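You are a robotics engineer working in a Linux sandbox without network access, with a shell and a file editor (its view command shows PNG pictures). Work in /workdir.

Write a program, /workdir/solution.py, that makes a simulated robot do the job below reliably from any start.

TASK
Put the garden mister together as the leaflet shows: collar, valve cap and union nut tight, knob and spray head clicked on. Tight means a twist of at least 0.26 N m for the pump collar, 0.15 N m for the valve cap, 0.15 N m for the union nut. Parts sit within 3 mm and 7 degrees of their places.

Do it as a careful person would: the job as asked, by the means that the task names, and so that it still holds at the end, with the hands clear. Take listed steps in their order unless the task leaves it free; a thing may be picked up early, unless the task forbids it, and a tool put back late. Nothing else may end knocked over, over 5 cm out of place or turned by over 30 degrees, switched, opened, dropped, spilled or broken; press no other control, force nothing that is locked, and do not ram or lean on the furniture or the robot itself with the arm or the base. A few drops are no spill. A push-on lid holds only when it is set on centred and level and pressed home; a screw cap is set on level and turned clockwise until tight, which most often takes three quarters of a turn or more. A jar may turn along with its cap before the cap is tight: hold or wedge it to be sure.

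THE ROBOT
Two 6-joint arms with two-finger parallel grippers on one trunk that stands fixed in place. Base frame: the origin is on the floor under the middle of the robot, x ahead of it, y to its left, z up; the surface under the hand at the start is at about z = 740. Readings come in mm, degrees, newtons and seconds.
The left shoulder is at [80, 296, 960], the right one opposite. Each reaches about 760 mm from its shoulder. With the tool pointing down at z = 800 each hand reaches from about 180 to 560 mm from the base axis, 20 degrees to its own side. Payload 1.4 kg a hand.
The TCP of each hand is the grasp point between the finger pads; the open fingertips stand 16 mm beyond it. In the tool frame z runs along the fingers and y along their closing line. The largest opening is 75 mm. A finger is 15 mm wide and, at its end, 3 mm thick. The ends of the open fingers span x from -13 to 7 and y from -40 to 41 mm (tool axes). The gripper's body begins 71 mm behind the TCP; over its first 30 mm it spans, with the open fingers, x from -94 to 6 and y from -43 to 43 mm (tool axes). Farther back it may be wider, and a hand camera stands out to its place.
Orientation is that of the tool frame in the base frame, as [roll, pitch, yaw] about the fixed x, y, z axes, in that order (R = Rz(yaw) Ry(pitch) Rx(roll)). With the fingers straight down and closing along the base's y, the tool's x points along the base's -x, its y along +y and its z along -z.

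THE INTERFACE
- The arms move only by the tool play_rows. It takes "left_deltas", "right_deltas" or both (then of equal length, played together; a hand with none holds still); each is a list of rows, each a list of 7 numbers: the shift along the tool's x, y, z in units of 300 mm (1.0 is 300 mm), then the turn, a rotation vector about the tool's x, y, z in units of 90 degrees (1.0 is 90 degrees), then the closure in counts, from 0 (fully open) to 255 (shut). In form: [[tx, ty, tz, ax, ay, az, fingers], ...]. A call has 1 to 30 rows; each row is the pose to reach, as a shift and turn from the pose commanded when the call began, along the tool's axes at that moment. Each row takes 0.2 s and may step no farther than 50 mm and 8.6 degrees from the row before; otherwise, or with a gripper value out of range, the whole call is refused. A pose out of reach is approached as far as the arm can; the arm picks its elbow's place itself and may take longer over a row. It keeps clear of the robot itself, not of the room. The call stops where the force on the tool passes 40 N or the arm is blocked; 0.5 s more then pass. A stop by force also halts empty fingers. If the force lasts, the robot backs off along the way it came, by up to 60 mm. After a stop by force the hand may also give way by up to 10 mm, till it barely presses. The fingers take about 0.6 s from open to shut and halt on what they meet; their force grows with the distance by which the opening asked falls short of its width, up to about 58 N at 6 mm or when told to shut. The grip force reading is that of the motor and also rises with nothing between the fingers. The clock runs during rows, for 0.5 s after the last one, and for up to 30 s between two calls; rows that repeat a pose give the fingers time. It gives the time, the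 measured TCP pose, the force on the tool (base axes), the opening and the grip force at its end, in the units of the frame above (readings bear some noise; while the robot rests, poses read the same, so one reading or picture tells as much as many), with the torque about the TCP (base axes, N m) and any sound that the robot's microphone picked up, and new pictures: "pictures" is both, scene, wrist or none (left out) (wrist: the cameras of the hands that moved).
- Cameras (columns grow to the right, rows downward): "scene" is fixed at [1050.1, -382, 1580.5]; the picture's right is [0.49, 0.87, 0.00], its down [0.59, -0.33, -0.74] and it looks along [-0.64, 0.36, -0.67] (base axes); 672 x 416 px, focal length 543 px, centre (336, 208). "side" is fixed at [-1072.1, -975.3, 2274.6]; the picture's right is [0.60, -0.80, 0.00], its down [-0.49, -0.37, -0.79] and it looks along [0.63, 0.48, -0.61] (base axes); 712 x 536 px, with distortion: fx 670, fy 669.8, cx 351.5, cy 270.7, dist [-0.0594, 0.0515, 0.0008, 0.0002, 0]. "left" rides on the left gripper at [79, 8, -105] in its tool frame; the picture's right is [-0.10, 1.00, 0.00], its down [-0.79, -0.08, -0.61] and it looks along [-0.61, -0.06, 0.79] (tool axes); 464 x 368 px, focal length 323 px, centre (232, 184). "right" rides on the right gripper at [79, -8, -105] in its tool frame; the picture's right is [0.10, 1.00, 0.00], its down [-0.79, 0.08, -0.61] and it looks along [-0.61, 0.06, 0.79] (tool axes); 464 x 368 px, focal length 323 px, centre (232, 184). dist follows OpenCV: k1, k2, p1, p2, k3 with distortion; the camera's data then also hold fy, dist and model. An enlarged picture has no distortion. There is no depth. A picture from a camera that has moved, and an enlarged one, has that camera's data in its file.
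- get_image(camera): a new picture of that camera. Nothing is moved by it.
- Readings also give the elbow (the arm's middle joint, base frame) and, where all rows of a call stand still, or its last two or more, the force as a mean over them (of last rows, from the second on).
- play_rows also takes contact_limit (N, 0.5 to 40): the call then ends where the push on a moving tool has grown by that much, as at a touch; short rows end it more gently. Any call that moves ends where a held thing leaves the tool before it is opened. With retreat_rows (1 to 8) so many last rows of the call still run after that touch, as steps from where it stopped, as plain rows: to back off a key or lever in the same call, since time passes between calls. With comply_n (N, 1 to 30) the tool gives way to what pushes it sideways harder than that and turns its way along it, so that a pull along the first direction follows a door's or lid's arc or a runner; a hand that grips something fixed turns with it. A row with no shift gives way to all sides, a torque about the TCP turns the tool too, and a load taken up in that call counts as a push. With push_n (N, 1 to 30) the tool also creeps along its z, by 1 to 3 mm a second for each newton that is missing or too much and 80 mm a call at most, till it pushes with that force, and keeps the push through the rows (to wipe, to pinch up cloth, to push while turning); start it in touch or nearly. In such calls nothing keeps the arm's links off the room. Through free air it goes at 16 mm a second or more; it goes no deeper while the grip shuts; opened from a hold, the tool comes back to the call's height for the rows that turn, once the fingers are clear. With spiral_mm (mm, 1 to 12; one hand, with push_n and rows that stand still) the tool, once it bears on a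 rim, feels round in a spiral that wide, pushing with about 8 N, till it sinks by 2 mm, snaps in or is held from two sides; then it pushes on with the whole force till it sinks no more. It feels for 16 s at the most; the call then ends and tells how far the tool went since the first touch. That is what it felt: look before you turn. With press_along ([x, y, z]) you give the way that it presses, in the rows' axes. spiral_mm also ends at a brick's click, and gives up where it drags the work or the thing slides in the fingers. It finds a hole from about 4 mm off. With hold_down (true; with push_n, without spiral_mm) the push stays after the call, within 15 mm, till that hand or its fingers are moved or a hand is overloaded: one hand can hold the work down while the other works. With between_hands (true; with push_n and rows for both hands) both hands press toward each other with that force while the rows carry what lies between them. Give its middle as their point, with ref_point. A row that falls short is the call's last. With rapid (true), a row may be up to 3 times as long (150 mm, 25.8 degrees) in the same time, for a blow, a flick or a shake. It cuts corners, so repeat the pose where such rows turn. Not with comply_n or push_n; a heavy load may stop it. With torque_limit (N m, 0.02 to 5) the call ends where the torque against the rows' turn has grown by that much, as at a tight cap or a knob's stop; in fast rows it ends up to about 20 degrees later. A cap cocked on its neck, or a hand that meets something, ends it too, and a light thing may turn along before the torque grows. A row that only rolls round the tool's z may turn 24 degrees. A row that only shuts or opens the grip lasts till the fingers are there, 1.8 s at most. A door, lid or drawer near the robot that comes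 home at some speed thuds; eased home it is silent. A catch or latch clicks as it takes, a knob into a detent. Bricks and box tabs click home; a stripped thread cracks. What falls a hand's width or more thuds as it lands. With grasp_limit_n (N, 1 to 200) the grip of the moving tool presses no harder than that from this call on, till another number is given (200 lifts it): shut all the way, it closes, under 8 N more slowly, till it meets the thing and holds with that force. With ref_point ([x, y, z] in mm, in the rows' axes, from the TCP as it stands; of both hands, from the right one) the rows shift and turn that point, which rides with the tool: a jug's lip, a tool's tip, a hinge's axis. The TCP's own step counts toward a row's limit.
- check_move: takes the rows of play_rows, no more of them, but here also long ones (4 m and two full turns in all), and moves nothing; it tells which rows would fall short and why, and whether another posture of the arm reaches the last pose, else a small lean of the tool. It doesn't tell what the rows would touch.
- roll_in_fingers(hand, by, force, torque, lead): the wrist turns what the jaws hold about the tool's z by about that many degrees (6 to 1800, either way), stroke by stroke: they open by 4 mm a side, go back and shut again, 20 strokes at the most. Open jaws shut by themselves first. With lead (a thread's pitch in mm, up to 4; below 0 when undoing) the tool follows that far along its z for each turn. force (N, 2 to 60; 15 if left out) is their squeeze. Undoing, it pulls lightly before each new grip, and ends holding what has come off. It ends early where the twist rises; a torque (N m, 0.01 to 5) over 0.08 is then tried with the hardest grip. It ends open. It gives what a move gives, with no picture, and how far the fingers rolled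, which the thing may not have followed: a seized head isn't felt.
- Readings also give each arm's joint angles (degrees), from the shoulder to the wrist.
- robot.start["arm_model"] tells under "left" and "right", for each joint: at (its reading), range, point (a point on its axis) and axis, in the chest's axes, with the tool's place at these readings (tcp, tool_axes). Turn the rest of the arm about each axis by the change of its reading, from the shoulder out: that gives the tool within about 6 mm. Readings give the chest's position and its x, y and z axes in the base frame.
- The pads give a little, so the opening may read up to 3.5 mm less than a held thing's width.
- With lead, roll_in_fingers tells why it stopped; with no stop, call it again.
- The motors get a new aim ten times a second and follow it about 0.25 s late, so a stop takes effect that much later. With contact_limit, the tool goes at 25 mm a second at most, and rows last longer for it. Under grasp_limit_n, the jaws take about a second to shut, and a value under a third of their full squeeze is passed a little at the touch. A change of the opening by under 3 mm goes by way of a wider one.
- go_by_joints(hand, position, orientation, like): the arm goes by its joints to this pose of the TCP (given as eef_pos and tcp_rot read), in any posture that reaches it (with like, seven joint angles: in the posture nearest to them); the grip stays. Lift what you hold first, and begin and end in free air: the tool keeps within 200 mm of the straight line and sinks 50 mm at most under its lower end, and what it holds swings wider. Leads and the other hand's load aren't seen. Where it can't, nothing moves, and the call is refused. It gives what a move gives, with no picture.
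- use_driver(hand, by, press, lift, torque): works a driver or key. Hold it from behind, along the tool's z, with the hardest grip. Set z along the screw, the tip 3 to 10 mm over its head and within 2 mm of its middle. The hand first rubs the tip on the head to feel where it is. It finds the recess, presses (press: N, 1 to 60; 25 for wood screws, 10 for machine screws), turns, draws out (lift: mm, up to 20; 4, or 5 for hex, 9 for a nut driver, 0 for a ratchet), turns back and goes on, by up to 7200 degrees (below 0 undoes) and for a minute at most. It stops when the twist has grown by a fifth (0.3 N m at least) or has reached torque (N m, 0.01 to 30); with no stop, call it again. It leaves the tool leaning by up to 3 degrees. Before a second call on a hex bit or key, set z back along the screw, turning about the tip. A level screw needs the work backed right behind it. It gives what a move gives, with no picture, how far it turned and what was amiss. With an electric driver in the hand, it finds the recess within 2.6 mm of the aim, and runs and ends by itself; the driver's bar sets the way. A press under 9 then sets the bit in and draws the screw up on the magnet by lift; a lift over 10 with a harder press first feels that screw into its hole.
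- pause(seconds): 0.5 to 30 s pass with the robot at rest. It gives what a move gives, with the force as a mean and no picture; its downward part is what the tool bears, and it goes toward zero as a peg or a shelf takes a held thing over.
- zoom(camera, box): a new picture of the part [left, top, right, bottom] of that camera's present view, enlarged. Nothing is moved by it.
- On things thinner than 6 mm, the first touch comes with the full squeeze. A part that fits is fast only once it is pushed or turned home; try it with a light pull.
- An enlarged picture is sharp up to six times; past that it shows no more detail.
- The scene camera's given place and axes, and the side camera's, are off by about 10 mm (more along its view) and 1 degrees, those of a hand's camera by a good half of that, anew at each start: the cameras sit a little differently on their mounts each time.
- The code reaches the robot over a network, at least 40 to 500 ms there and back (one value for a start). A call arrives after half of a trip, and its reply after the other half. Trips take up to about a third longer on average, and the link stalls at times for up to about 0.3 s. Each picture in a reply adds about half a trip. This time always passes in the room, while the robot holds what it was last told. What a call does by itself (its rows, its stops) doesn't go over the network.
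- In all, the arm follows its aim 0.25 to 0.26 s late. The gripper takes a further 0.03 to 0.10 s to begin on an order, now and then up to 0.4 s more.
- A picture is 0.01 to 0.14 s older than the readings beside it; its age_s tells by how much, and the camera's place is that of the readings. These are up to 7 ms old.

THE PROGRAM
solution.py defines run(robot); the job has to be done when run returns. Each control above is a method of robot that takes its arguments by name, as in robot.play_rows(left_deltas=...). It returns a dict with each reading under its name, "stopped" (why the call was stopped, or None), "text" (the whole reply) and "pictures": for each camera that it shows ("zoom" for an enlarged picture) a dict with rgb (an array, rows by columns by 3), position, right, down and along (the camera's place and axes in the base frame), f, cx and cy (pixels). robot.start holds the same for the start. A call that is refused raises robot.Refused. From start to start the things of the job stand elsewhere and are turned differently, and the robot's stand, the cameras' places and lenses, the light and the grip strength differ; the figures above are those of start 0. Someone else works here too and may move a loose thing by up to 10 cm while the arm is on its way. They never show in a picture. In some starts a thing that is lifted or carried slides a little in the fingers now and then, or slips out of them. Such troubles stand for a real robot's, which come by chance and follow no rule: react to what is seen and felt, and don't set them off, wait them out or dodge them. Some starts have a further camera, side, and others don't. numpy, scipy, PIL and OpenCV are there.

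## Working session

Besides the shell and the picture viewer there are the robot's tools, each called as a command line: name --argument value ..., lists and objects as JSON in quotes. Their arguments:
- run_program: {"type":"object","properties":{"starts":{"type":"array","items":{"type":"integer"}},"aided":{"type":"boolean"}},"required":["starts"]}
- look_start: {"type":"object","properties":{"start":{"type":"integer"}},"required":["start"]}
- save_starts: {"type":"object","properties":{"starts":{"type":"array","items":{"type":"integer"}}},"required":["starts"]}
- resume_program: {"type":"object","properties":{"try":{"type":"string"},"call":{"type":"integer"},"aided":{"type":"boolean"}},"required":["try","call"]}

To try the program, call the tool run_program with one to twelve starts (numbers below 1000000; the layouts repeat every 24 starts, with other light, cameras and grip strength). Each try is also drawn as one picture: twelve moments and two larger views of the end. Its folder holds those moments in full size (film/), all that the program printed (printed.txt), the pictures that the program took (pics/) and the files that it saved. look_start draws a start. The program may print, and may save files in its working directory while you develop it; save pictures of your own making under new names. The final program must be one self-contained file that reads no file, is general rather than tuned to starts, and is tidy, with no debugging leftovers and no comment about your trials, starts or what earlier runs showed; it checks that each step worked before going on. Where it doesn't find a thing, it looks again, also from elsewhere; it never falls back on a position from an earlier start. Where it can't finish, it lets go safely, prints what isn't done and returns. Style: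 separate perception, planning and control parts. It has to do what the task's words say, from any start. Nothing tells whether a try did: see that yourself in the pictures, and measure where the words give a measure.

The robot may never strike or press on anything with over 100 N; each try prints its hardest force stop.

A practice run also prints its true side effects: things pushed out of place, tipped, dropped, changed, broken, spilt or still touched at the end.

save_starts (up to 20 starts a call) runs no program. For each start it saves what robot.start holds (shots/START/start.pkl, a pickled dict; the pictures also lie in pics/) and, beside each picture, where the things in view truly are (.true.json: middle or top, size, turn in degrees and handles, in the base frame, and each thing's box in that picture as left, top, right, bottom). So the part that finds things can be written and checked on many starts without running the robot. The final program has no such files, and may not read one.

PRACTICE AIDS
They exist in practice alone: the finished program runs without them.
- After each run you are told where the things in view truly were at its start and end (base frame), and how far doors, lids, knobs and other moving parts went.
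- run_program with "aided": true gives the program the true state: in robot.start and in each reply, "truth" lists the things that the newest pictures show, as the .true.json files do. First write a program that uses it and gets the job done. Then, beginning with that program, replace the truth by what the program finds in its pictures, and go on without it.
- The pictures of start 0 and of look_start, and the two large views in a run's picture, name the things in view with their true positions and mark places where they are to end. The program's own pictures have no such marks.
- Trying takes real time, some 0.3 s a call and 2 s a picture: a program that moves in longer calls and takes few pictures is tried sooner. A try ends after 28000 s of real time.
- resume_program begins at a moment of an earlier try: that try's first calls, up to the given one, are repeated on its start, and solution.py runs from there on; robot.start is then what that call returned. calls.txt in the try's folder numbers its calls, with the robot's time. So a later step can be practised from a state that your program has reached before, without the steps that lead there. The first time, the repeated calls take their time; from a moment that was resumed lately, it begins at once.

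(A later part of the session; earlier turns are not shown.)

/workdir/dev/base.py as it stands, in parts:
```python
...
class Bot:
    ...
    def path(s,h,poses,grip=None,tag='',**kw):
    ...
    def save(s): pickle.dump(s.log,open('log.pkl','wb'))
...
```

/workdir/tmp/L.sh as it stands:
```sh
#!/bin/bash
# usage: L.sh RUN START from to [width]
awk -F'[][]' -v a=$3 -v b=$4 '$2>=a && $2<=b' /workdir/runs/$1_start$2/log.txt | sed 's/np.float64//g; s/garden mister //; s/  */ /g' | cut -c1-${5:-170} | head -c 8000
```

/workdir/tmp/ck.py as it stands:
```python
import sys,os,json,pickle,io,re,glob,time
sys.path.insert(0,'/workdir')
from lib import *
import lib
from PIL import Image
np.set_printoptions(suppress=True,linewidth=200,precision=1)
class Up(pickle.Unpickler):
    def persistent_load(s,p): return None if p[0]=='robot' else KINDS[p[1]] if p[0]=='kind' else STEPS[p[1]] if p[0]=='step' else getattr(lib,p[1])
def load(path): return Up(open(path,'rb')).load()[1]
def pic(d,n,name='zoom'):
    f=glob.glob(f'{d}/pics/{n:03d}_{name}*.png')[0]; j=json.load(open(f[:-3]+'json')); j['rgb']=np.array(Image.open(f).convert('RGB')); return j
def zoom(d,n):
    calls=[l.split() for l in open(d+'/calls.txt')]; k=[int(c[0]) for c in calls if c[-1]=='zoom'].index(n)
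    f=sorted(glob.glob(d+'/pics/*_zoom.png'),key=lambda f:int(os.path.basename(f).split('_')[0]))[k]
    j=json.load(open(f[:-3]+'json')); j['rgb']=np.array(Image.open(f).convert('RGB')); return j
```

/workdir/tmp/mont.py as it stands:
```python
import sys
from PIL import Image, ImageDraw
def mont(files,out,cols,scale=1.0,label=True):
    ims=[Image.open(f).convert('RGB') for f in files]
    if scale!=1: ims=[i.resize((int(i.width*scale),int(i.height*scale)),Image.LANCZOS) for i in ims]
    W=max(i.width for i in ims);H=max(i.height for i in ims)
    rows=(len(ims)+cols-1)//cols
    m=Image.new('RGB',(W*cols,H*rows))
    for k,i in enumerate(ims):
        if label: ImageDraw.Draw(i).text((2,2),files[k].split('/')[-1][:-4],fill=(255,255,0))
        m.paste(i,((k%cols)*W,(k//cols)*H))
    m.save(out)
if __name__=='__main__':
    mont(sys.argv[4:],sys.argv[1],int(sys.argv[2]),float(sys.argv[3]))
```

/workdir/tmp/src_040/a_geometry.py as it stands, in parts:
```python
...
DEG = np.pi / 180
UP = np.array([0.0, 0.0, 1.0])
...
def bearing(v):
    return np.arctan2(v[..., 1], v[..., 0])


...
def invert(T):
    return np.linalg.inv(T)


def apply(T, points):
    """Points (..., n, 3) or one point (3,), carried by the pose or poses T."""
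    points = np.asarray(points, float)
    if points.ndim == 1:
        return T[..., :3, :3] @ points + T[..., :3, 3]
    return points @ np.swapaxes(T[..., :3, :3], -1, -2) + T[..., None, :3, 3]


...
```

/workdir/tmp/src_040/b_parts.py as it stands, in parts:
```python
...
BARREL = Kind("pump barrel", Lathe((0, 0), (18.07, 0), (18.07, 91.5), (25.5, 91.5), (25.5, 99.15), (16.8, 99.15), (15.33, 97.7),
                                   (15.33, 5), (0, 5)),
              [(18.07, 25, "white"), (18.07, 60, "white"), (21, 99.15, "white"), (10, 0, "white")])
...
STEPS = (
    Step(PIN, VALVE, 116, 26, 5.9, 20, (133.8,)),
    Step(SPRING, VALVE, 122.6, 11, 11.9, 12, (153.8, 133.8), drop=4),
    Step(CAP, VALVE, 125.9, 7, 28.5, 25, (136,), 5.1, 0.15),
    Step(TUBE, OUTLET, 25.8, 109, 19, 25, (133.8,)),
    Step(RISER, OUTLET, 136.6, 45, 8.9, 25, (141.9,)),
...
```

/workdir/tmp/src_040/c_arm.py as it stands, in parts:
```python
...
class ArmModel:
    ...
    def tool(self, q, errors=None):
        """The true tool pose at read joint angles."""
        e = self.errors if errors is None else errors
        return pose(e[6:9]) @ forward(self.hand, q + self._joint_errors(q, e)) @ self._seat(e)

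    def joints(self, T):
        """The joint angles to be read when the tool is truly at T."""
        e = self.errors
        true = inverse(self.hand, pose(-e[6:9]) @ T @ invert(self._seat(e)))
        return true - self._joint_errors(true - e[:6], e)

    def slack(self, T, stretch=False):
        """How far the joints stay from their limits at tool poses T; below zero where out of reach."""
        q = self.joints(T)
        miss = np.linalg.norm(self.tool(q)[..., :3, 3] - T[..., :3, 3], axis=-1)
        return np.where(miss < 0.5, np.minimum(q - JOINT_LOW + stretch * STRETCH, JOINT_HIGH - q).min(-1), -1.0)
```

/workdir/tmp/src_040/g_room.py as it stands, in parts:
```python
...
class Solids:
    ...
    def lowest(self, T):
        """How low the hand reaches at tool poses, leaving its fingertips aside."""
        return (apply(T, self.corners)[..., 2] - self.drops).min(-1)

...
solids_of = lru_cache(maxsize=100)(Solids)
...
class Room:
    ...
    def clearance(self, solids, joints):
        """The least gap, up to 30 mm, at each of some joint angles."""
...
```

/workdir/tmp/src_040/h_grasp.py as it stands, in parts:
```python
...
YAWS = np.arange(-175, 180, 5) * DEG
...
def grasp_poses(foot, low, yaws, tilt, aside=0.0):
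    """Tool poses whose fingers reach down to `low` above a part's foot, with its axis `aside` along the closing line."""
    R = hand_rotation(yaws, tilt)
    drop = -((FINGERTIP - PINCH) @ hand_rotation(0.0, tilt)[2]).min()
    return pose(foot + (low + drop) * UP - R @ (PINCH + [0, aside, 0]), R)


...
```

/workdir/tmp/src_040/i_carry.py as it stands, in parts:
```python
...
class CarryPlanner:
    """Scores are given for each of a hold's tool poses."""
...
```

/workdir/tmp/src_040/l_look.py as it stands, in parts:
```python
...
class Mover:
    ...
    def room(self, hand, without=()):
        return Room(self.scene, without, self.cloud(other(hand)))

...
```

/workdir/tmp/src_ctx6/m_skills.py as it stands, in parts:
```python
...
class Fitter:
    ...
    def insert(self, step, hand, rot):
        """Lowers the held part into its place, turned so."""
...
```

View /workdir/tmp/v.png

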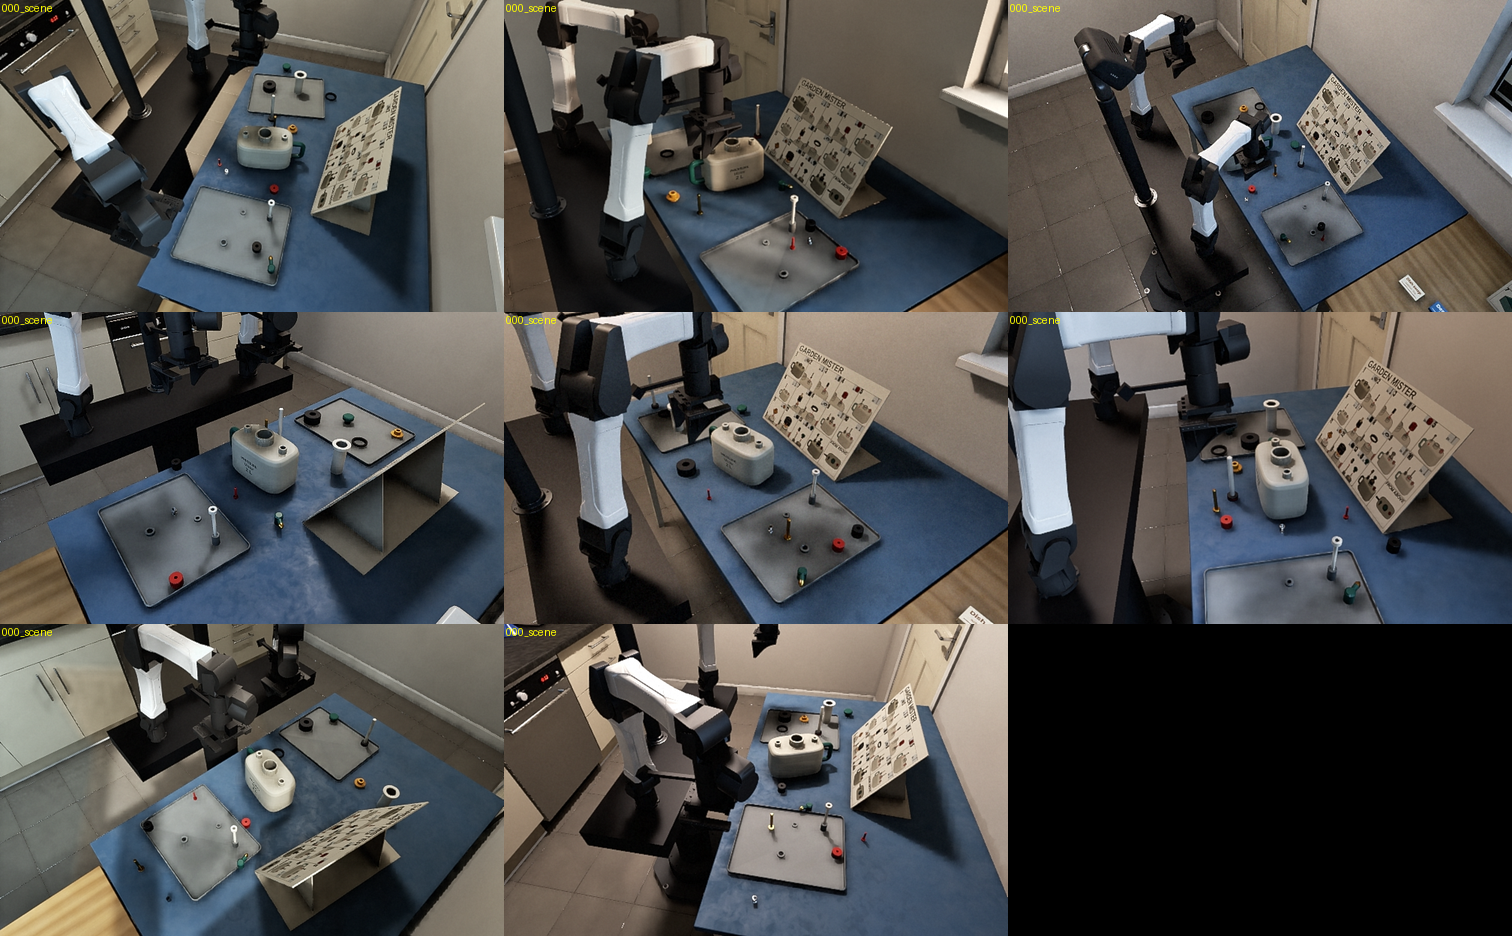

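```bash
cd /workdir; grep -E "missing|=====|TROUBLE" runs/040_start15/log.txt | cut -c1-150 | head -8; ls runs/040_start15/ov | awk -F_ '$1>=42 && $1<=43 || $1>=130 && $1<=175' | tr '\n' ' '; grep -E "hint guide|inspect.*guide" runs/040_start13/log.txt | cut -c1-140 | head -14; for d in runs/010_start*; do python3 - $d <<'EOF'
import sys,glob,json
s=sys.argv[1].split('start')[-1]
for f in glob.glob(f'/workdir/shots/{s}/pics/000_scene.true.json'):
    j=json.load(open(f)); j=j if isinstance(j,list) else j.get('things',j)
    print(s,[(t['centre'][:2],t['yaw']) for t in j if 'tank' in t['name']],end='; ')
EOF
done
```

```text
[160] SEARCH ['spray head'] missing ['spray head'] 94 calls 118s true ()
[160] missing ['spray head'] tank ()
[160] ===== valve pin ('right', 30, 0, -1.0, True) at [ 431.1 -428.7  762.8] tilt 0 true () 0s
[346] TROUBLE the valve pin does not go in ()
[533] TROUBLE the valve pin does not go in ()
[714] TROUBLE the valve pin does not go in ()
[885] TROUBLE the valve pin does not go in ()
[1061] TROUBLE the valve pin does not go in ()
0042_1.jpg 0043_2.jpg 0131_5.jpg 0132_6.jpg 0133_7.jpg 0134_8.jpg 0135_9.jpg 0136_0.jpg 0141_1.jpg 0142_2.jpg 0143_3.jpg 0144_4.jpg 0147_5.jpg 0148_6.jpg 0149_7.jpg 0150_8.jpg 0162_9.jpg 0164_0.jpg 0172_1.jpg 0175_2.jpg [39] inspect left guide bush [296.  238.7 742. ] 0.32/1.0 REJECT
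[39]   hint guide bush 0.63 [296.  238.7 753.5] tilt 0 -> None
[47] inspect left guide bush [294.3 236.4 742. ] 0.36/1.0 REJECT
[47]   hint guide bush 0.63 [294.3 236.4 753.5] tilt 0 -> None
[53] inspect left guide bush [294.  236.2 742. ] 0.27/0.7 REJECT
[53]   hint guide bush 0.52 [294.  236.2 753.5] tilt 0 -> None
[57] inspect right guide bush [295.8 239.4 742. ] 0.29/1.0 REJECT
[57]   hint guide bush 0.43 [295.8 239.4 753.5] tilt 0 -> None
[62] inspect right guide bush [293.1 235.5 742. ] 0.29/1.0 REJECT
[62]   hint guide bush 0.46 [293.1 235.5 753.5] tilt 0 -> None
[65] inspect left guide bush [291.9 242.1 742. ] 0.35/1.0 REJECT
[65]   hint guide bush 0.61 [291.9 242.1 753.5] tilt 0 -> None
[80] inspect right guide bush [298.9 243.7 742. ] 0.30/1.0 REJECT
[80]   hint guide bush 0.48 [298.9 243.7 753.5] tilt 0 -> None
0 [([437.0, 165.0], 14.0)]; 1 [([585.0, -3.0], -78.0)]; 10 [([479.0, 29.0], 155.0)]; 11 [([455.0, 101.0], -93.0)]; 2 [([518.0, -31.0], -85.0)]; 3 [([504.0, 45.0], 98.0)]; 4 [([460.0, 42.0], 52.0)]; 5 [([552.0, -38.0], 74.0)]; 6 [([568.0, 52.0], -91.0)]; 7 [([532.0, 22.0], -172.0)]; 8 [([509.0, -25.0], -89.0)]; 9 [([528.0, 47.0], -83.0)]; 
```

```bash
cd /workdir; rm -f tmp/v.png; python3 tmp/mont.py tmp/v.png 3 0.9 runs/040_start15/ov/004{2,3}_* $(ls runs/040_start15/ov/0142_* | head -1) runs/040_start13/ov/00{39,47,65}_*; grep -E "^\[14[12]\]" runs/040_start15/log.txt | cut -c1-140
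```

```text
[141] inspect right spray head [594.6  -3.6 742. ] 0.24/1.0 REJECT
[142] inspect right spray head [594.6  -3.6 742. ] 0.18/1.0 REJECT
[142]   hint spray head 0.49 [594.6  -3.6 756.9] tilt 0 -> None
```

View /workdir/tmp/v.png

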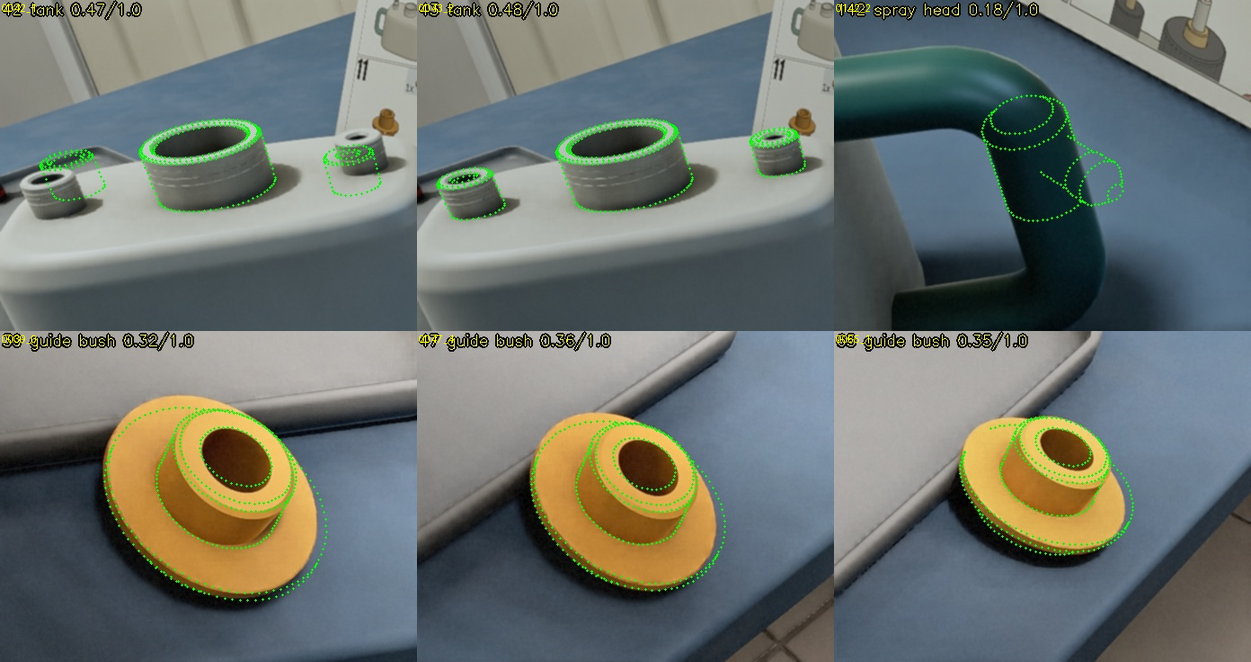

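```bash
cd /workdir; cat src/c_arm.py | sed -n 1,144p; grep -n -A6 "^def stands\|^def levelled\|^def tilt_of" src/a_geometry.py; grep -E "barrel|seal" runs/040_start12/log.txt | grep -E "hint|=====|SEAT" | cut -c1-150 | head
```

```text
# ======================================================================================
# Model of the arms and hands
# ======================================================================================

SHOULDER_OFFSET, UPPER_ARM, FOREARM, WRIST_LINK = 20.0, 264.0, 252.24, 74.0
ELBOW_STRAIGHT = 13.8 * DEG
WRIST_IN_TOOL = np.array([-44.02, 0.0, -166.25])
JOINT_LOW = np.array([-100, -70, 35, -86, -75, -114]) * DEG
JOINT_HIGH = np.array([100, 112, 168, 86, 75, 114]) * DEG
STRETCH = np.array([0, 0, 9, 0, 0, 0]) * DEG  # a straighter elbow upsets the force reading, so it is kept for far parts
JOINT_STIFFNESS = np.array([250, 300, 230, 12, 11, 9]) * 1e3  # N mm / rad
FULL_OPENING = 75.0
PINCH = np.array([1.0, 0.0, 14.0])  # the point of the tool that the axis of a held part runs through

# Edges of a finger that its own camera sees against the background, as (x, distance from the pad, z).
FINGER_EDGES = ([(6.5, 2.72, 16), (6.5, 6.8, -7.5)], [(6.5, 0, 16), (-3.5, 0, 16), (-19, 0, 1.1)])
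# Convex pieces of a finger, in the same terms.
FINGER_PIECES = (
    [(7, 0, 16.3), (7, 3, 16.3), (-4, 0, 16.3), (-4, 3, 16.3), (7, 0, -8), (7, 7.3, -8), (-29, 0, -8), (-29, 7.3, -8)],
    [(7, 0, -8), (7, 7.3, -8), (-29, 0, -8), (-29, 7.3, -8), (7, 0, -46), (7, 26, -46), (-50, 0, -23),
     (-50, 15, -23), (-50, 0, -46), (-50, 26, -46)],
    [(-50, 0, -23), (-50, 15, -23), (-94, 0, -33), (-94, 20, -33), (-50, 0, -46), (-50, 26, -46), (-94, 0, -46),
     (-94, 26, -46)],
    box((-94, 7), (0, 26), (-46, -62)),
)
# Boxes of the rest of the hand: rails, motor and wrist, camera stalk.
HAND_BOXES = (((-94, 7), (-46, 46), (-92, -60)), ((-94, -10), (-34, 34), (-250, -92)), ((-10, 80), (-14, 14), (-128, -112)))
CAMERA_HOUSING = box((-16, 16), (-16, 16), (-32, 1))


def other(hand):
    return HANDS[hand == HANDS[0]]


def outward(hand):
    """The sign of y on that hand's side."""
    return 1.0 if hand == "left" else -1.0


def arm_base(hand):
    return np.array([60.0, 300.0 * outward(hand), 960.0])


def skeleton(hand, q):
    """Shoulder, elbow and the two ends of the wrist link, (..., 4, 3), for joint angles (..., 6)."""
    upper = q[..., 1]
    fore, link = upper + q[..., 2] - ELBOW_STRAIGHT, q[..., 1:4].sum(-1)
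    angles = np.stack([np.full_like(upper, np.pi / 2), upper, fore, link], -1)[..., None]
    directions = np.sin(angles) * heading(q[..., :1]) + np.cos(angles) * UP
    return arm_base(hand) + np.cumsum(directions * [[SHOULDER_OFFSET], [UPPER_ARM], [FOREARM], [WRIST_LINK]], -2)


def forward(hand, q):
    """Tool poses for joint angles (..., 6)."""
    R = about(2, q[..., 0]) @ about(1, q[..., 1:4].sum(-1) - np.pi) @ about(0, q[..., 4]) @ hand_rotation(q[..., 5], 0)
    return pose(skeleton(hand, q)[..., 3, :] - R @ WRIST_IN_TOOL, R)


def inverse(hand, T):
    """Joint angles for tool poses. Out of reach, the elbow comes out straight."""
    wrist = apply(T, WRIST_IN_TOOL) - arm_base(hand)
    swing = bearing(wrist)
    R = about(2, -swing) @ T[..., :3, :3]
    pitch = np.arctan2(R[..., 0, 2], -R[..., 2, 2])
    q5 = np.arcsin(np.clip(R[..., 1, 2], -1, 1))
    rest = about(0, -q5) @ about(1, pitch) @ R
    q6 = np.arctan2(-rest[..., 1, 0], -rest[..., 0, 0])
    out = np.hypot(wrist[..., 0], wrist[..., 1]) - SHOULDER_OFFSET - WRIST_LINK * np.sin(pitch)
    up = wrist[..., 2] + WRIST_LINK * np.cos(pitch)
    bend = np.arccos(np.clip((out ** 2 + up ** 2 - UPPER_ARM ** 2 - FOREARM ** 2) / (2 * UPPER_ARM * FOREARM), -1, 1))
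    upper = np.arctan2(up, out) + np.arctan2(FOREARM * np.sin(bend), UPPER_ARM + FOREARM * np.cos(bend))
    q2, q3 = np.pi / 2 - upper, bend + ELBOW_STRAIGHT
    return np.stack([swing, q2, q3, wrap(np.pi - q2 - q3 - pitch), q5, q6], -1)


def bent(hand, q, force):
    """The aims with which the soft joints, held at q, make the fingers push with a force."""
    pinch = apply(forward(hand, q[..., None, :] + 1e-5 * np.eye(7, 6)), PINCH)
    levers = (pinch[..., :6, :] - pinch[..., 6:, :]) / 1e-5
    return q + (levers * force[..., None, :]).sum(-1) / JOINT_STIFFNESS


def nominal_mount(hand):
    """The hand camera (right, down, along) in the tool frame."""
    s = outward(hand)
    axes = np.array([[-0.098 * s, 0.9952, 0], [-0.7871, -0.0774 * s, -0.612], [-0.6091, -0.06 * s, 0.7908]]).T
    return pose([79.4, 8 * s, -105], Rotation.from_matrix(axes).as_matrix())


def finger_points(points, side, opening):
    points = np.array(points, float)
    points[:, 1] = side * (points[:, 1] + opening / 2)
    return points


def hand_pieces(hand, opening):
    """Corner points of the convex pieces of a hand, in the tool frame, fingers first."""
    pieces = [finger_points(p, side, opening) for p in FINGER_PIECES for side in (-1, 1)]
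    return pieces + [box(*ranges) for ranges in HAND_BOXES] + [apply(nominal_mount(hand), CAMERA_HOUSING)]


class ArmModel:
    """Turns the pose that the motors read into the true one, and back.

    The errors are: six joint zeros, a shift of the base, the seat of the hand (shift, turn) and three sags.
    """

    ERROR_SPREAD = np.r_[np.array([1, 1.2, 1.2, 4, 2, 1.5]) * DEG, 18, 8, 6, [1.5] * 3, [0.4 * DEG] * 3, [0.5 * DEG] * 3]

    USUAL_ERRORS = np.zeros(18)

    def __init__(self, hand):
        self.hand = hand
        self.errors = self.USUAL_ERRORS
        self.mount = nominal_mount(hand)

    @staticmethod
    def _joint_errors(q, errors):
        fore = np.sin(q[..., 1] + q[..., 2] - ELBOW_STRAIGHT)
        loads = np.stack([np.sin(q[..., 1]) + 0.7 * fore - 1, fore - 1, np.sin(q[..., 1:4].sum(-1))], -1)
        return errors[:6] + (errors[15:] * loads) @ np.eye(6)[1:4]

    @staticmethod
    def _seat(errors):
        return pose(errors[9:12], rotation(errors[12:15]))

    def tool(self, q, errors=None):
        """The true tool pose at read joint angles."""
        e = self.errors if errors is None else errors
        return pose(e[6:9]) @ forward(self.hand, q + self._joint_errors(q, e)) @ self._seat(e)

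    def joints(self, T):
        """The joint angles to be read when the tool is truly at T."""
        e = self.errors
        true = inverse(self.hand, pose(-e[6:9]) @ T @ invert(self._seat(e)))
        return true - self._joint_errors(true - e[:6], e)

    def slack(self, T, stretch=False):
        """How far the joints stay from their limits at tool poses T; below zero where out of reach."""
        q = self.joints(T)
        miss = np.linalg.norm(self.tool(q)[..., :3, 3] - T[..., :3, 3], axis=-1)
        return np.where(miss < 0.5, np.minimum(q - JOINT_LOW + stretch * STRETCH, JOINT_HIGH - q).min(-1), -1.0)


98:def tilt_of(T):
99-    return np.arccos(np.clip(T[2, 2], -1, 1))
100-
101-
102:def stands(T):
103-    return tilt_of(T) < 12 * DEG
104-
105-
106:def levelled(T, like, point):
107-    """T tipped about one of its points till it leans as another pose does."""
108-    return turned(T, np.cross(T[:3, :3] @ like[2, :3], UP), apply(T, point))
109-
110-
111-def blend(A, B, fractions):
112-    """Poses on the straight way from A to B."""
[23]   hint neck seal 0.75 [511.2 404.3 746.4] tilt 0 -> (np.float64(0.69), array([511.5, 402.5, 749.5]), 1)
[37]   hint pump barrel 0.67 [823.4 232.5 791.6] tilt 0 -> (np.float64(0.88), array([828.1, 231.2, 793. ]), 0)
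[718] ===== neck seal ('left', 45, 0, -3.6, True) at [512.7 402.8 748.3] tilt 0 true () 2s
[751] SEAT neck seal 0.30/0.9 None true () () 
[755] SEAT neck seal 0.26/1.0 None true () () 
[759] SEAT neck seal 0.27/0.9 None true () () 
[787]   hint neck seal 0.36 [395.2 205.1 746.4] tilt 0 -> None
[788]   hint neck seal 0.40 [397.  213.2 746.4] tilt 180 -> None
[795]   hint neck seal 0.33 [ 411.6 -200.5  746.4] tilt 180 -> None
[820]   hint neck seal 0.37 [ 466.1 -189.8  746.4] tilt 0 -> None
```

```bash
cd /workdir; tmp/L.sh 040 12 718 760 175 | grep -v "inspect" | head -30; rm -f tmp/v.png; python3 tmp/mont.py tmp/v.png 3 0.9 $(ls runs/040_start12/ov/* | awk -F'[/_]' '$5>=738 && $5<=759' | tail -9 | grep -v -E "0750|0754|0758") 
cat > tmp/t54.py <<'EOF'
from t45 import *
job=load('/workdir/runs/040_start12/ck_seal.pkl'); S=job.scene; step=STEPS[7]; T=S.loose[BARREL].pose; P=CarryPlanner(S,step)
print(T[:3,3],'leaflet',S.leaflet[:3,3],bearing(S.leaflet[:3,0])/DEG, apply(invert(S.leaflet),T[:3,3]))
arm=S.arms['left']
for z,w in ((96,50),(80,36),(60,36)):
  for lean in (55,60,65,70,75,80,85):
    tools=grasp_poses(T[:3,3]+z*UP,-5,YAWS,lean*DEG); sl=arm.slack(tools,True); i=sl.argmax(); sol=solids_of('left',w+9)
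    print(z,lean,'yaw',round(YAWS[i]/DEG),'slack',round(sl[i]/DEG,1),arm.joints(tools[i])/DEG,'low',round(sol.lowest(tools[i])),'gap',P.room.clearance(sol,arm.joints(tools[i])), 'miss',np.linalg.norm(arm.tool(arm.joints(tools))[:,:3,3]-tools[:,:3,3],axis=1).min().round(1))
EOF
cd tmp; OMP_NUM_THREADS=1 python3 t54.py
```

```text
[718] SEAT union nut 0.78/0.8 [-0.5 1.1 -0.7] true () () 
[718] DONE union nut 610s clock 1008.8 tank () 
[718] checkpoint nut
[718] ===== neck seal ('left', 45, 0, -3.6, True) at [512.7 402.8 748.3] tilt 0 true () 2s
[726] grip left 5.8 {'grasp_limit_n': 12} 13.5 [-0.5 -1. 1.6]
[729] load neck seal 0.60/0.9 0.61/0.9 [ 0.6 -0.4 0.1] [-0.2 0.2 0.1] w 5.8 true ()
[732] WATCH neck seal ['left', 'right'] None
[733] load neck seal 0.61/0.9 0.61/0.9 [-0.6 0. 0.5] [ 0.2 0.1 -0.1] w 5.8 true ()
[735] align None left 0.65/0.7 0.72/0.9 right 0.59/0.9 0.50/0.7 [-3.5 -1.5 -3.9 0.3 0.1 -0.4] [-2.2 0.5 0. -0.2 -0.1 -1.4] [-0.1 -0. 0.1 -0. -0.1 -0. ]
[741] align 887.0 left 0.69/0.4 0.63/0.9 right 0.60/0.2 0.43/0.7 [-2.5 -0.8 -4.4 0.4 0. -0.4] [-2.1 0.6 -0.1 -0.2 -0.1 -1.4] [-0.4 -0.3 0.2 -0.1 -0.1 0. ]
[745] align 887.0 left 0.71/0.4 0.61/0.9 right 0.62/0.2 0.44/0.7 [-2.5 -1.1 -4.3 0.4 0. -0.4] [-2.3 0.5 -0.1 -0.2 -0. -1.3] [-0.5 -0.1 0.1 -0.1 -0.1 -0. ]
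[747] feel sink 137 short 1.3 doubt 0.24 F [-1.3 1.4 1.3] M [0.01, 0.01, 0.01] w 5.8 g 13.1
[751] SEAT neck seal 0.30/0.9 None true () () 
[755] SEAT neck seal 0.26/1.0 None true () () 
[759] SEAT neck seal 0.27/0.9 None true () () 
[832.8 227.  739.9] leaflet [752.1 -63.5 740. ] 4.0 [100.7 284.1  -0.1]
96 55 yaw -175 slack -57.3 [  -3.8   86.2   14.4  137.9   -8.4 -173.5] low 818 gap [21.6] miss 76.2
96 60 yaw -175 slack -57.3 [  -3.7   87.2   14.4  142.    -8.8 -174.2] low 803 gap [30] miss 59.3
96 65 yaw -175 slack -57.3 [  -3.6   88.3   14.4  145.9   -9.  -174.9] low 788 gap [30] miss 44.3
96 70 yaw -175 slack -57.3 [  -3.5   89.4   14.4  149.9   -9.3 -175.7] low 773 gap [25.2] miss 31.4
96 75 yaw -175 slack -57.3 [  -3.4   90.5   14.4  153.8   -9.4 -176.4] low 759 gap [18.6] miss 20.8
96 80 yaw -175 slack -57.3 [  -3.3   91.7   14.4  157.7   -9.5 -177.2] low 745 gap [10.5] miss 12.7
96 85 yaw -175 slack -57.3 [  -3.3   92.9   14.4  161.5   -9.6 -177.9] low 732 gap [3.8] miss 7.4
80 55 yaw -175 slack -57.3 [  -3.8   87.2   14.4  137.    -8.4 -173.5] low 802 gap [15.2] miss 74.7
80 60 yaw -175 slack -57.3 [  -3.7   88.2   14.4  141.    -8.8 -174.2] low 787 gap [26.7] miss 58.3
80 65 yaw -175 slack -57.3 [  -3.6   89.2   14.4  145.    -9.  -174.9] low 772 gap [22.5] miss 43.8
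80 70 yaw -175 slack -57.3 [  -3.5   90.3   14.4  148.9   -9.3 -175.7] low 757 gap [16.9] miss 31.4
80 75 yaw -175 slack -57.3 [  -3.4   91.4   14.4  152.9   -9.4 -176.4] low 743 gap [12.3] miss 21.4
80 80 yaw -175 slack -57.3 [  -3.3   92.6   14.4  156.8   -9.5 -177.2] low 729 gap [6.2] miss 13.9
80 85 yaw -175 slack -57.3 [  -3.3   93.8   14.4  160.6   -9.6 -177.9] low 716 gap [-3.2] miss 9.3
60 55 yaw -175 slack -57.3 [  -3.8   88.4   14.4  135.8   -8.4 -173.5] low 782 gap [7.6] miss 73.6
60 60 yaw -175 slack -57.3 [  -3.7   89.4   14.4  139.8   -8.8 -174.2] low 767 gap [17.3] miss 57.7
60 65 yaw -175 slack -57.3 [  -3.6   90.4   14.4  143.8   -9.  -174.9] low 752 gap [11.9] miss 43.8
60 70 yaw -175 slack -57.3 [  -3.5   91.5   14.4  147.8   -9.3 -175.7] low 737 gap [6.4] miss 32.0
60 75 yaw -175 slack -57.3 [  -3.4   92.6   14.4  151.7   -9.4 -176.4] low 723 gap [2.] miss 22.8
60 80 yaw -175 slack -57.3 [  -3.3   93.7   14.4  155.6   -9.5 -177.2] low 709 gap [-1.3] miss 16.2
60 85 yaw -175 slack -57.3 [  -3.3   94.9   14.4  159.5   -9.6 -177.9] low 696 gap [-5.1] miss 12.4
```

View /workdir/tmp/v.png

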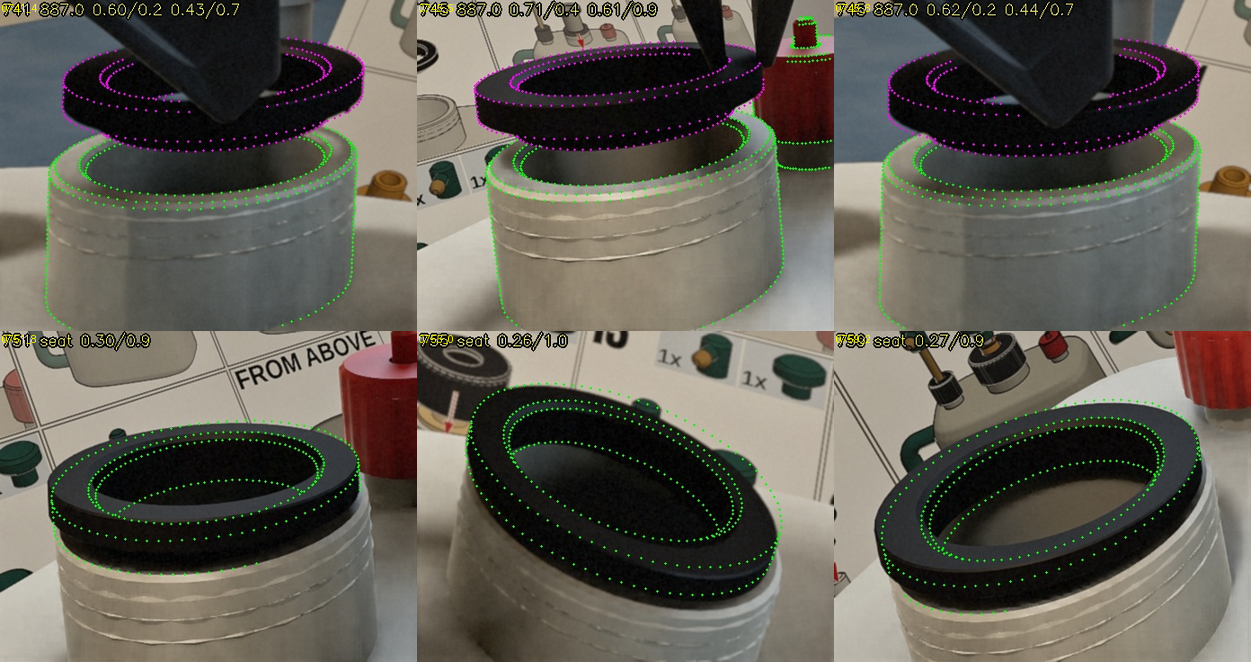

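```bash
cd /workdir; awk '/===== valve spring/{p=1} /DONE valve spring/{p=0} p' runs/040_start14/log.txt | grep -E "=====|feel|TROUBLE|PUTDOWN|load|SEAT|WATCH" | cut -c1-140 | head -44; grep -E "SEAT valve pin" runs/040_start14/log.txt
```

```text
[119] ===== valve spring ('left', 30, 0, -1.7, True) at [ 449.5 -133.6  749.6] tilt 0 true () 1s
[132]  load valve spring 0.58/0.6 0.66/0.7 [-5.5 -0.2 -2.2] [0.3 7.6 2.1] w 12.2 true ()
[134] WATCH valve spring ['left', 'right'] None
[135]  load valve spring 0.66/0.6 0.67/0.7 [-0.1 -0.  -0. ] [ 0. -0. -0.] w 12.2 true ()
[153]   feel sink 149 short 1.6 doubt 0.47 F [ 0.5 -0.6  0.5] M [-0.03, 0.0, -0.01] w 11.9 g 11.4
[162]   feel sink 129 short 3.5 doubt 0.45 F [-1.9  1.1  3.9] M [0.07, -0.01, -0.02] w 12.2 g 11.2
[174] WATCH valve spring ['left', 'right'] 1.24
[185]   feel sink 129 short 4.0 doubt 0.86 F [0.7 0.9 3.4] M [0.01, 0.02, 0.04] w 11.9 g 11.2
[197] WATCH valve spring ['left', 'right'] 1.11
[209]   feel sink 129 short 2.9 doubt 0.48 F [-0.5 -0.5  3.1] M [0.0, -0.01, 0.03] w 11.9 g 11.6
[210]   feel sink 126 short 6.2 doubt 0.54 F [-0.7  0.2  2.4] M [0.05, 0.01, 0.02] w 11.9 g 11.8
[211] TROUBLE the valve spring has missed the pin ()
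[216]  load valve spring 0.69/0.6 0.66/0.7 [-0.1  0.   0.1] [-0.   0.2  0. ] w 11.9 true ()
[219] WATCH valve spring ['left', 'right'] None
[220]  load valve spring 0.68/0.7 0.68/0.7 [-0.1  0.   0.1] [-0.   0.2  0. ] w 11.9 true ()
[237]   feel sink 149 short 1.4 doubt 0.62 F [-0.2  0.2  1. ] M [-0.03, -0.01, -0.01] w 11.9 g 11.5
[247]   feel sink 129 short 4.6 doubt 0.72 F [-0.1  2.2  7.1] M [0.03, -0.05, 0.02] w 11.9 g 11.1
[256] WATCH valve spring ['left', 'right'] 1.33
[264]   feel sink 129 short 3.8 doubt 0.92 F [-0.8  0.7  2.1] M [0.01, -0.01, 0.01] w 11.9 g 11.6
[281] WATCH valve spring ['left', 'right'] 1.15
[293]   feel sink 129 short 2.8 doubt 0.33 F [-1.3  1.3  4.5] M [0.04, -0.05, 0.02] w 11.9 g 11.4
[294]   feel sink 126 short 6.1 doubt 0.39 F [-0.4  0.7  2.9] M [0.02, 0.01, -0.03] w 11.9 g 11.4
[295] TROUBLE the valve spring has missed the pin ()
[300]  load valve spring 0.66/0.7 0.65/0.7 [ 0.1 -0.1 -0. ] [ 0.  -0.3 -0. ] w 11.9 true ()
[303] WATCH valve spring ['left', 'right'] None
[304]  load valve spring 0.67/0.6 0.66/0.7 [ 0.3 -0.1  0. ] [0.1 0.4 0. ] w 11.9 true ()
[317]   feel sink 149 short 1.4 doubt 0.47 F [-1.   0.7 -0.2] M [-0.03, 0.01, 0.0] w 11.9 g 11.0
[326]   feel sink 129 short 3.3 doubt 0.45 F [-0.3  1.1  1.6] M [0.03, 0.01, 0.03] w 11.9 g 11.4
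[342] WATCH valve spring ['left', 'right'] 1.23
[349]   feel sink 129 short 1.8 doubt 0.90 F [0.3 0.2 0.3] M [0.02, 0.0, -0.02] w 11.9 g 11.3
[350]   feel sink 126 short 5.0 doubt 0.92 F [ 1.3 -1.   1.2] M [0.03, 0.02, 0.02] w 11.9 g 10.7
[351] TROUBLE the valve spring has missed the pin ()
[356]  load valve spring 0.67/0.7 0.64/0.6 [-0.1  0.1  0.1] [-0. -0.  0.] w 11.9 true ()
[359] WATCH valve spring ['left', 'right'] None
[360]  load valve spring 0.68/0.7 0.63/0.7 [-0.1 -0.  -0. ] [0.  0.5 0. ] w 11.9 true ()
[391]   feel sink 149 short 0.5 doubt 0.51 F [ 0.4 -0.2  0.7] M [0.01, -0.01, 0.02] w 11.9 g 11.3
[402]   feel sink 129 short 3.5 doubt 0.50 F [0.  0.6 5.9] M [0.01, 0.05, -0.03] w 11.9 g 10.8
[428] WATCH valve spring ['left', 'right'] 1.26
[445]   feel sink 129 short 2.7 doubt 0.91 F [-1.   0.3  1.4] M [0.02, 0.04, -0.02] w 11.9 g 10.8
[446]   feel sink 126 short 5.6 doubt 0.93 F [-0.3  0.4  1.7] M [-0.01, 0.04, -0.04] w 11.9 g 10.4
[447] TROUBLE the valve spring has missed the pin ()
[452]  load valve spring 0.70/0.6 0.68/0.6 [ 0.4 -0.1  0.1] [ 0.   0.5 -0. ] w 11.9 true ()
[455] WATCH valve spring ['left', 'right'] None
[456]  load valve spring 0.70/0.6 0.70/0.6 [-0.4 -0.  -0.2] [ 0.   1.1 -0. ] w 11.9 true ()
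[119] SEAT valve pin 0.83/0.4 [ 0.2 -0.1 -0.2] true () () 
```

```bash
cd /workdir; rm -f tmp/v.png; python3 - <<'EOF'
import sys; sys.path.insert(0,'/workdir/tmp')
from ck import *
for n in (211,295): Image.fromarray(zoom('/workdir/runs/040_start14',n)['rgb'][::-1,::-1]).save(f'/workdir/tmp/z{n}.png')
EOF
tmp/L.sh 040 14 119 133 140; python3 tmp/mont.py tmp/v.png 3 0.9 $(ls runs/040_start14/ov/0{132,135}_* | head -2) $(ls runs/040_start14/ov/* | awk -F'[/_]' '$5>=154 && $5<=161' | tail -2) tmp/z211.png tmp/z295.png
```

```text
[119] SEAT valve pin 0.83/0.4 [ 0.2 -0.1 -0.2] true () () 
[119] DONE valve pin 79s clock 165.5 tank () 
[119] checkpoint pin
[119] ===== valve spring ('left', 30, 0, -1.7, True) at [ 449.5 -133.6 749.6] tilt 0 true () 1s
[122] inspect left valve spring [ 449.5 -133.6 740. ] 0.64/1.0 [ 1.4 -5.5 2. ]
[124] inspect left valve spring [ 450.5 -138.1 742.3] 0.61/1.0 [-2.9 -1.6 -0. ]
[130] grip left 12.2 {'grasp_limit_n': 12} 11.7 [-0.7 0.8 0.4]
[132] load valve spring 0.58/0.6 0.66/0.7 [-5.5 -0.2 -2.2] [0.3 7.6 2.1] w 12.2 true ()
```

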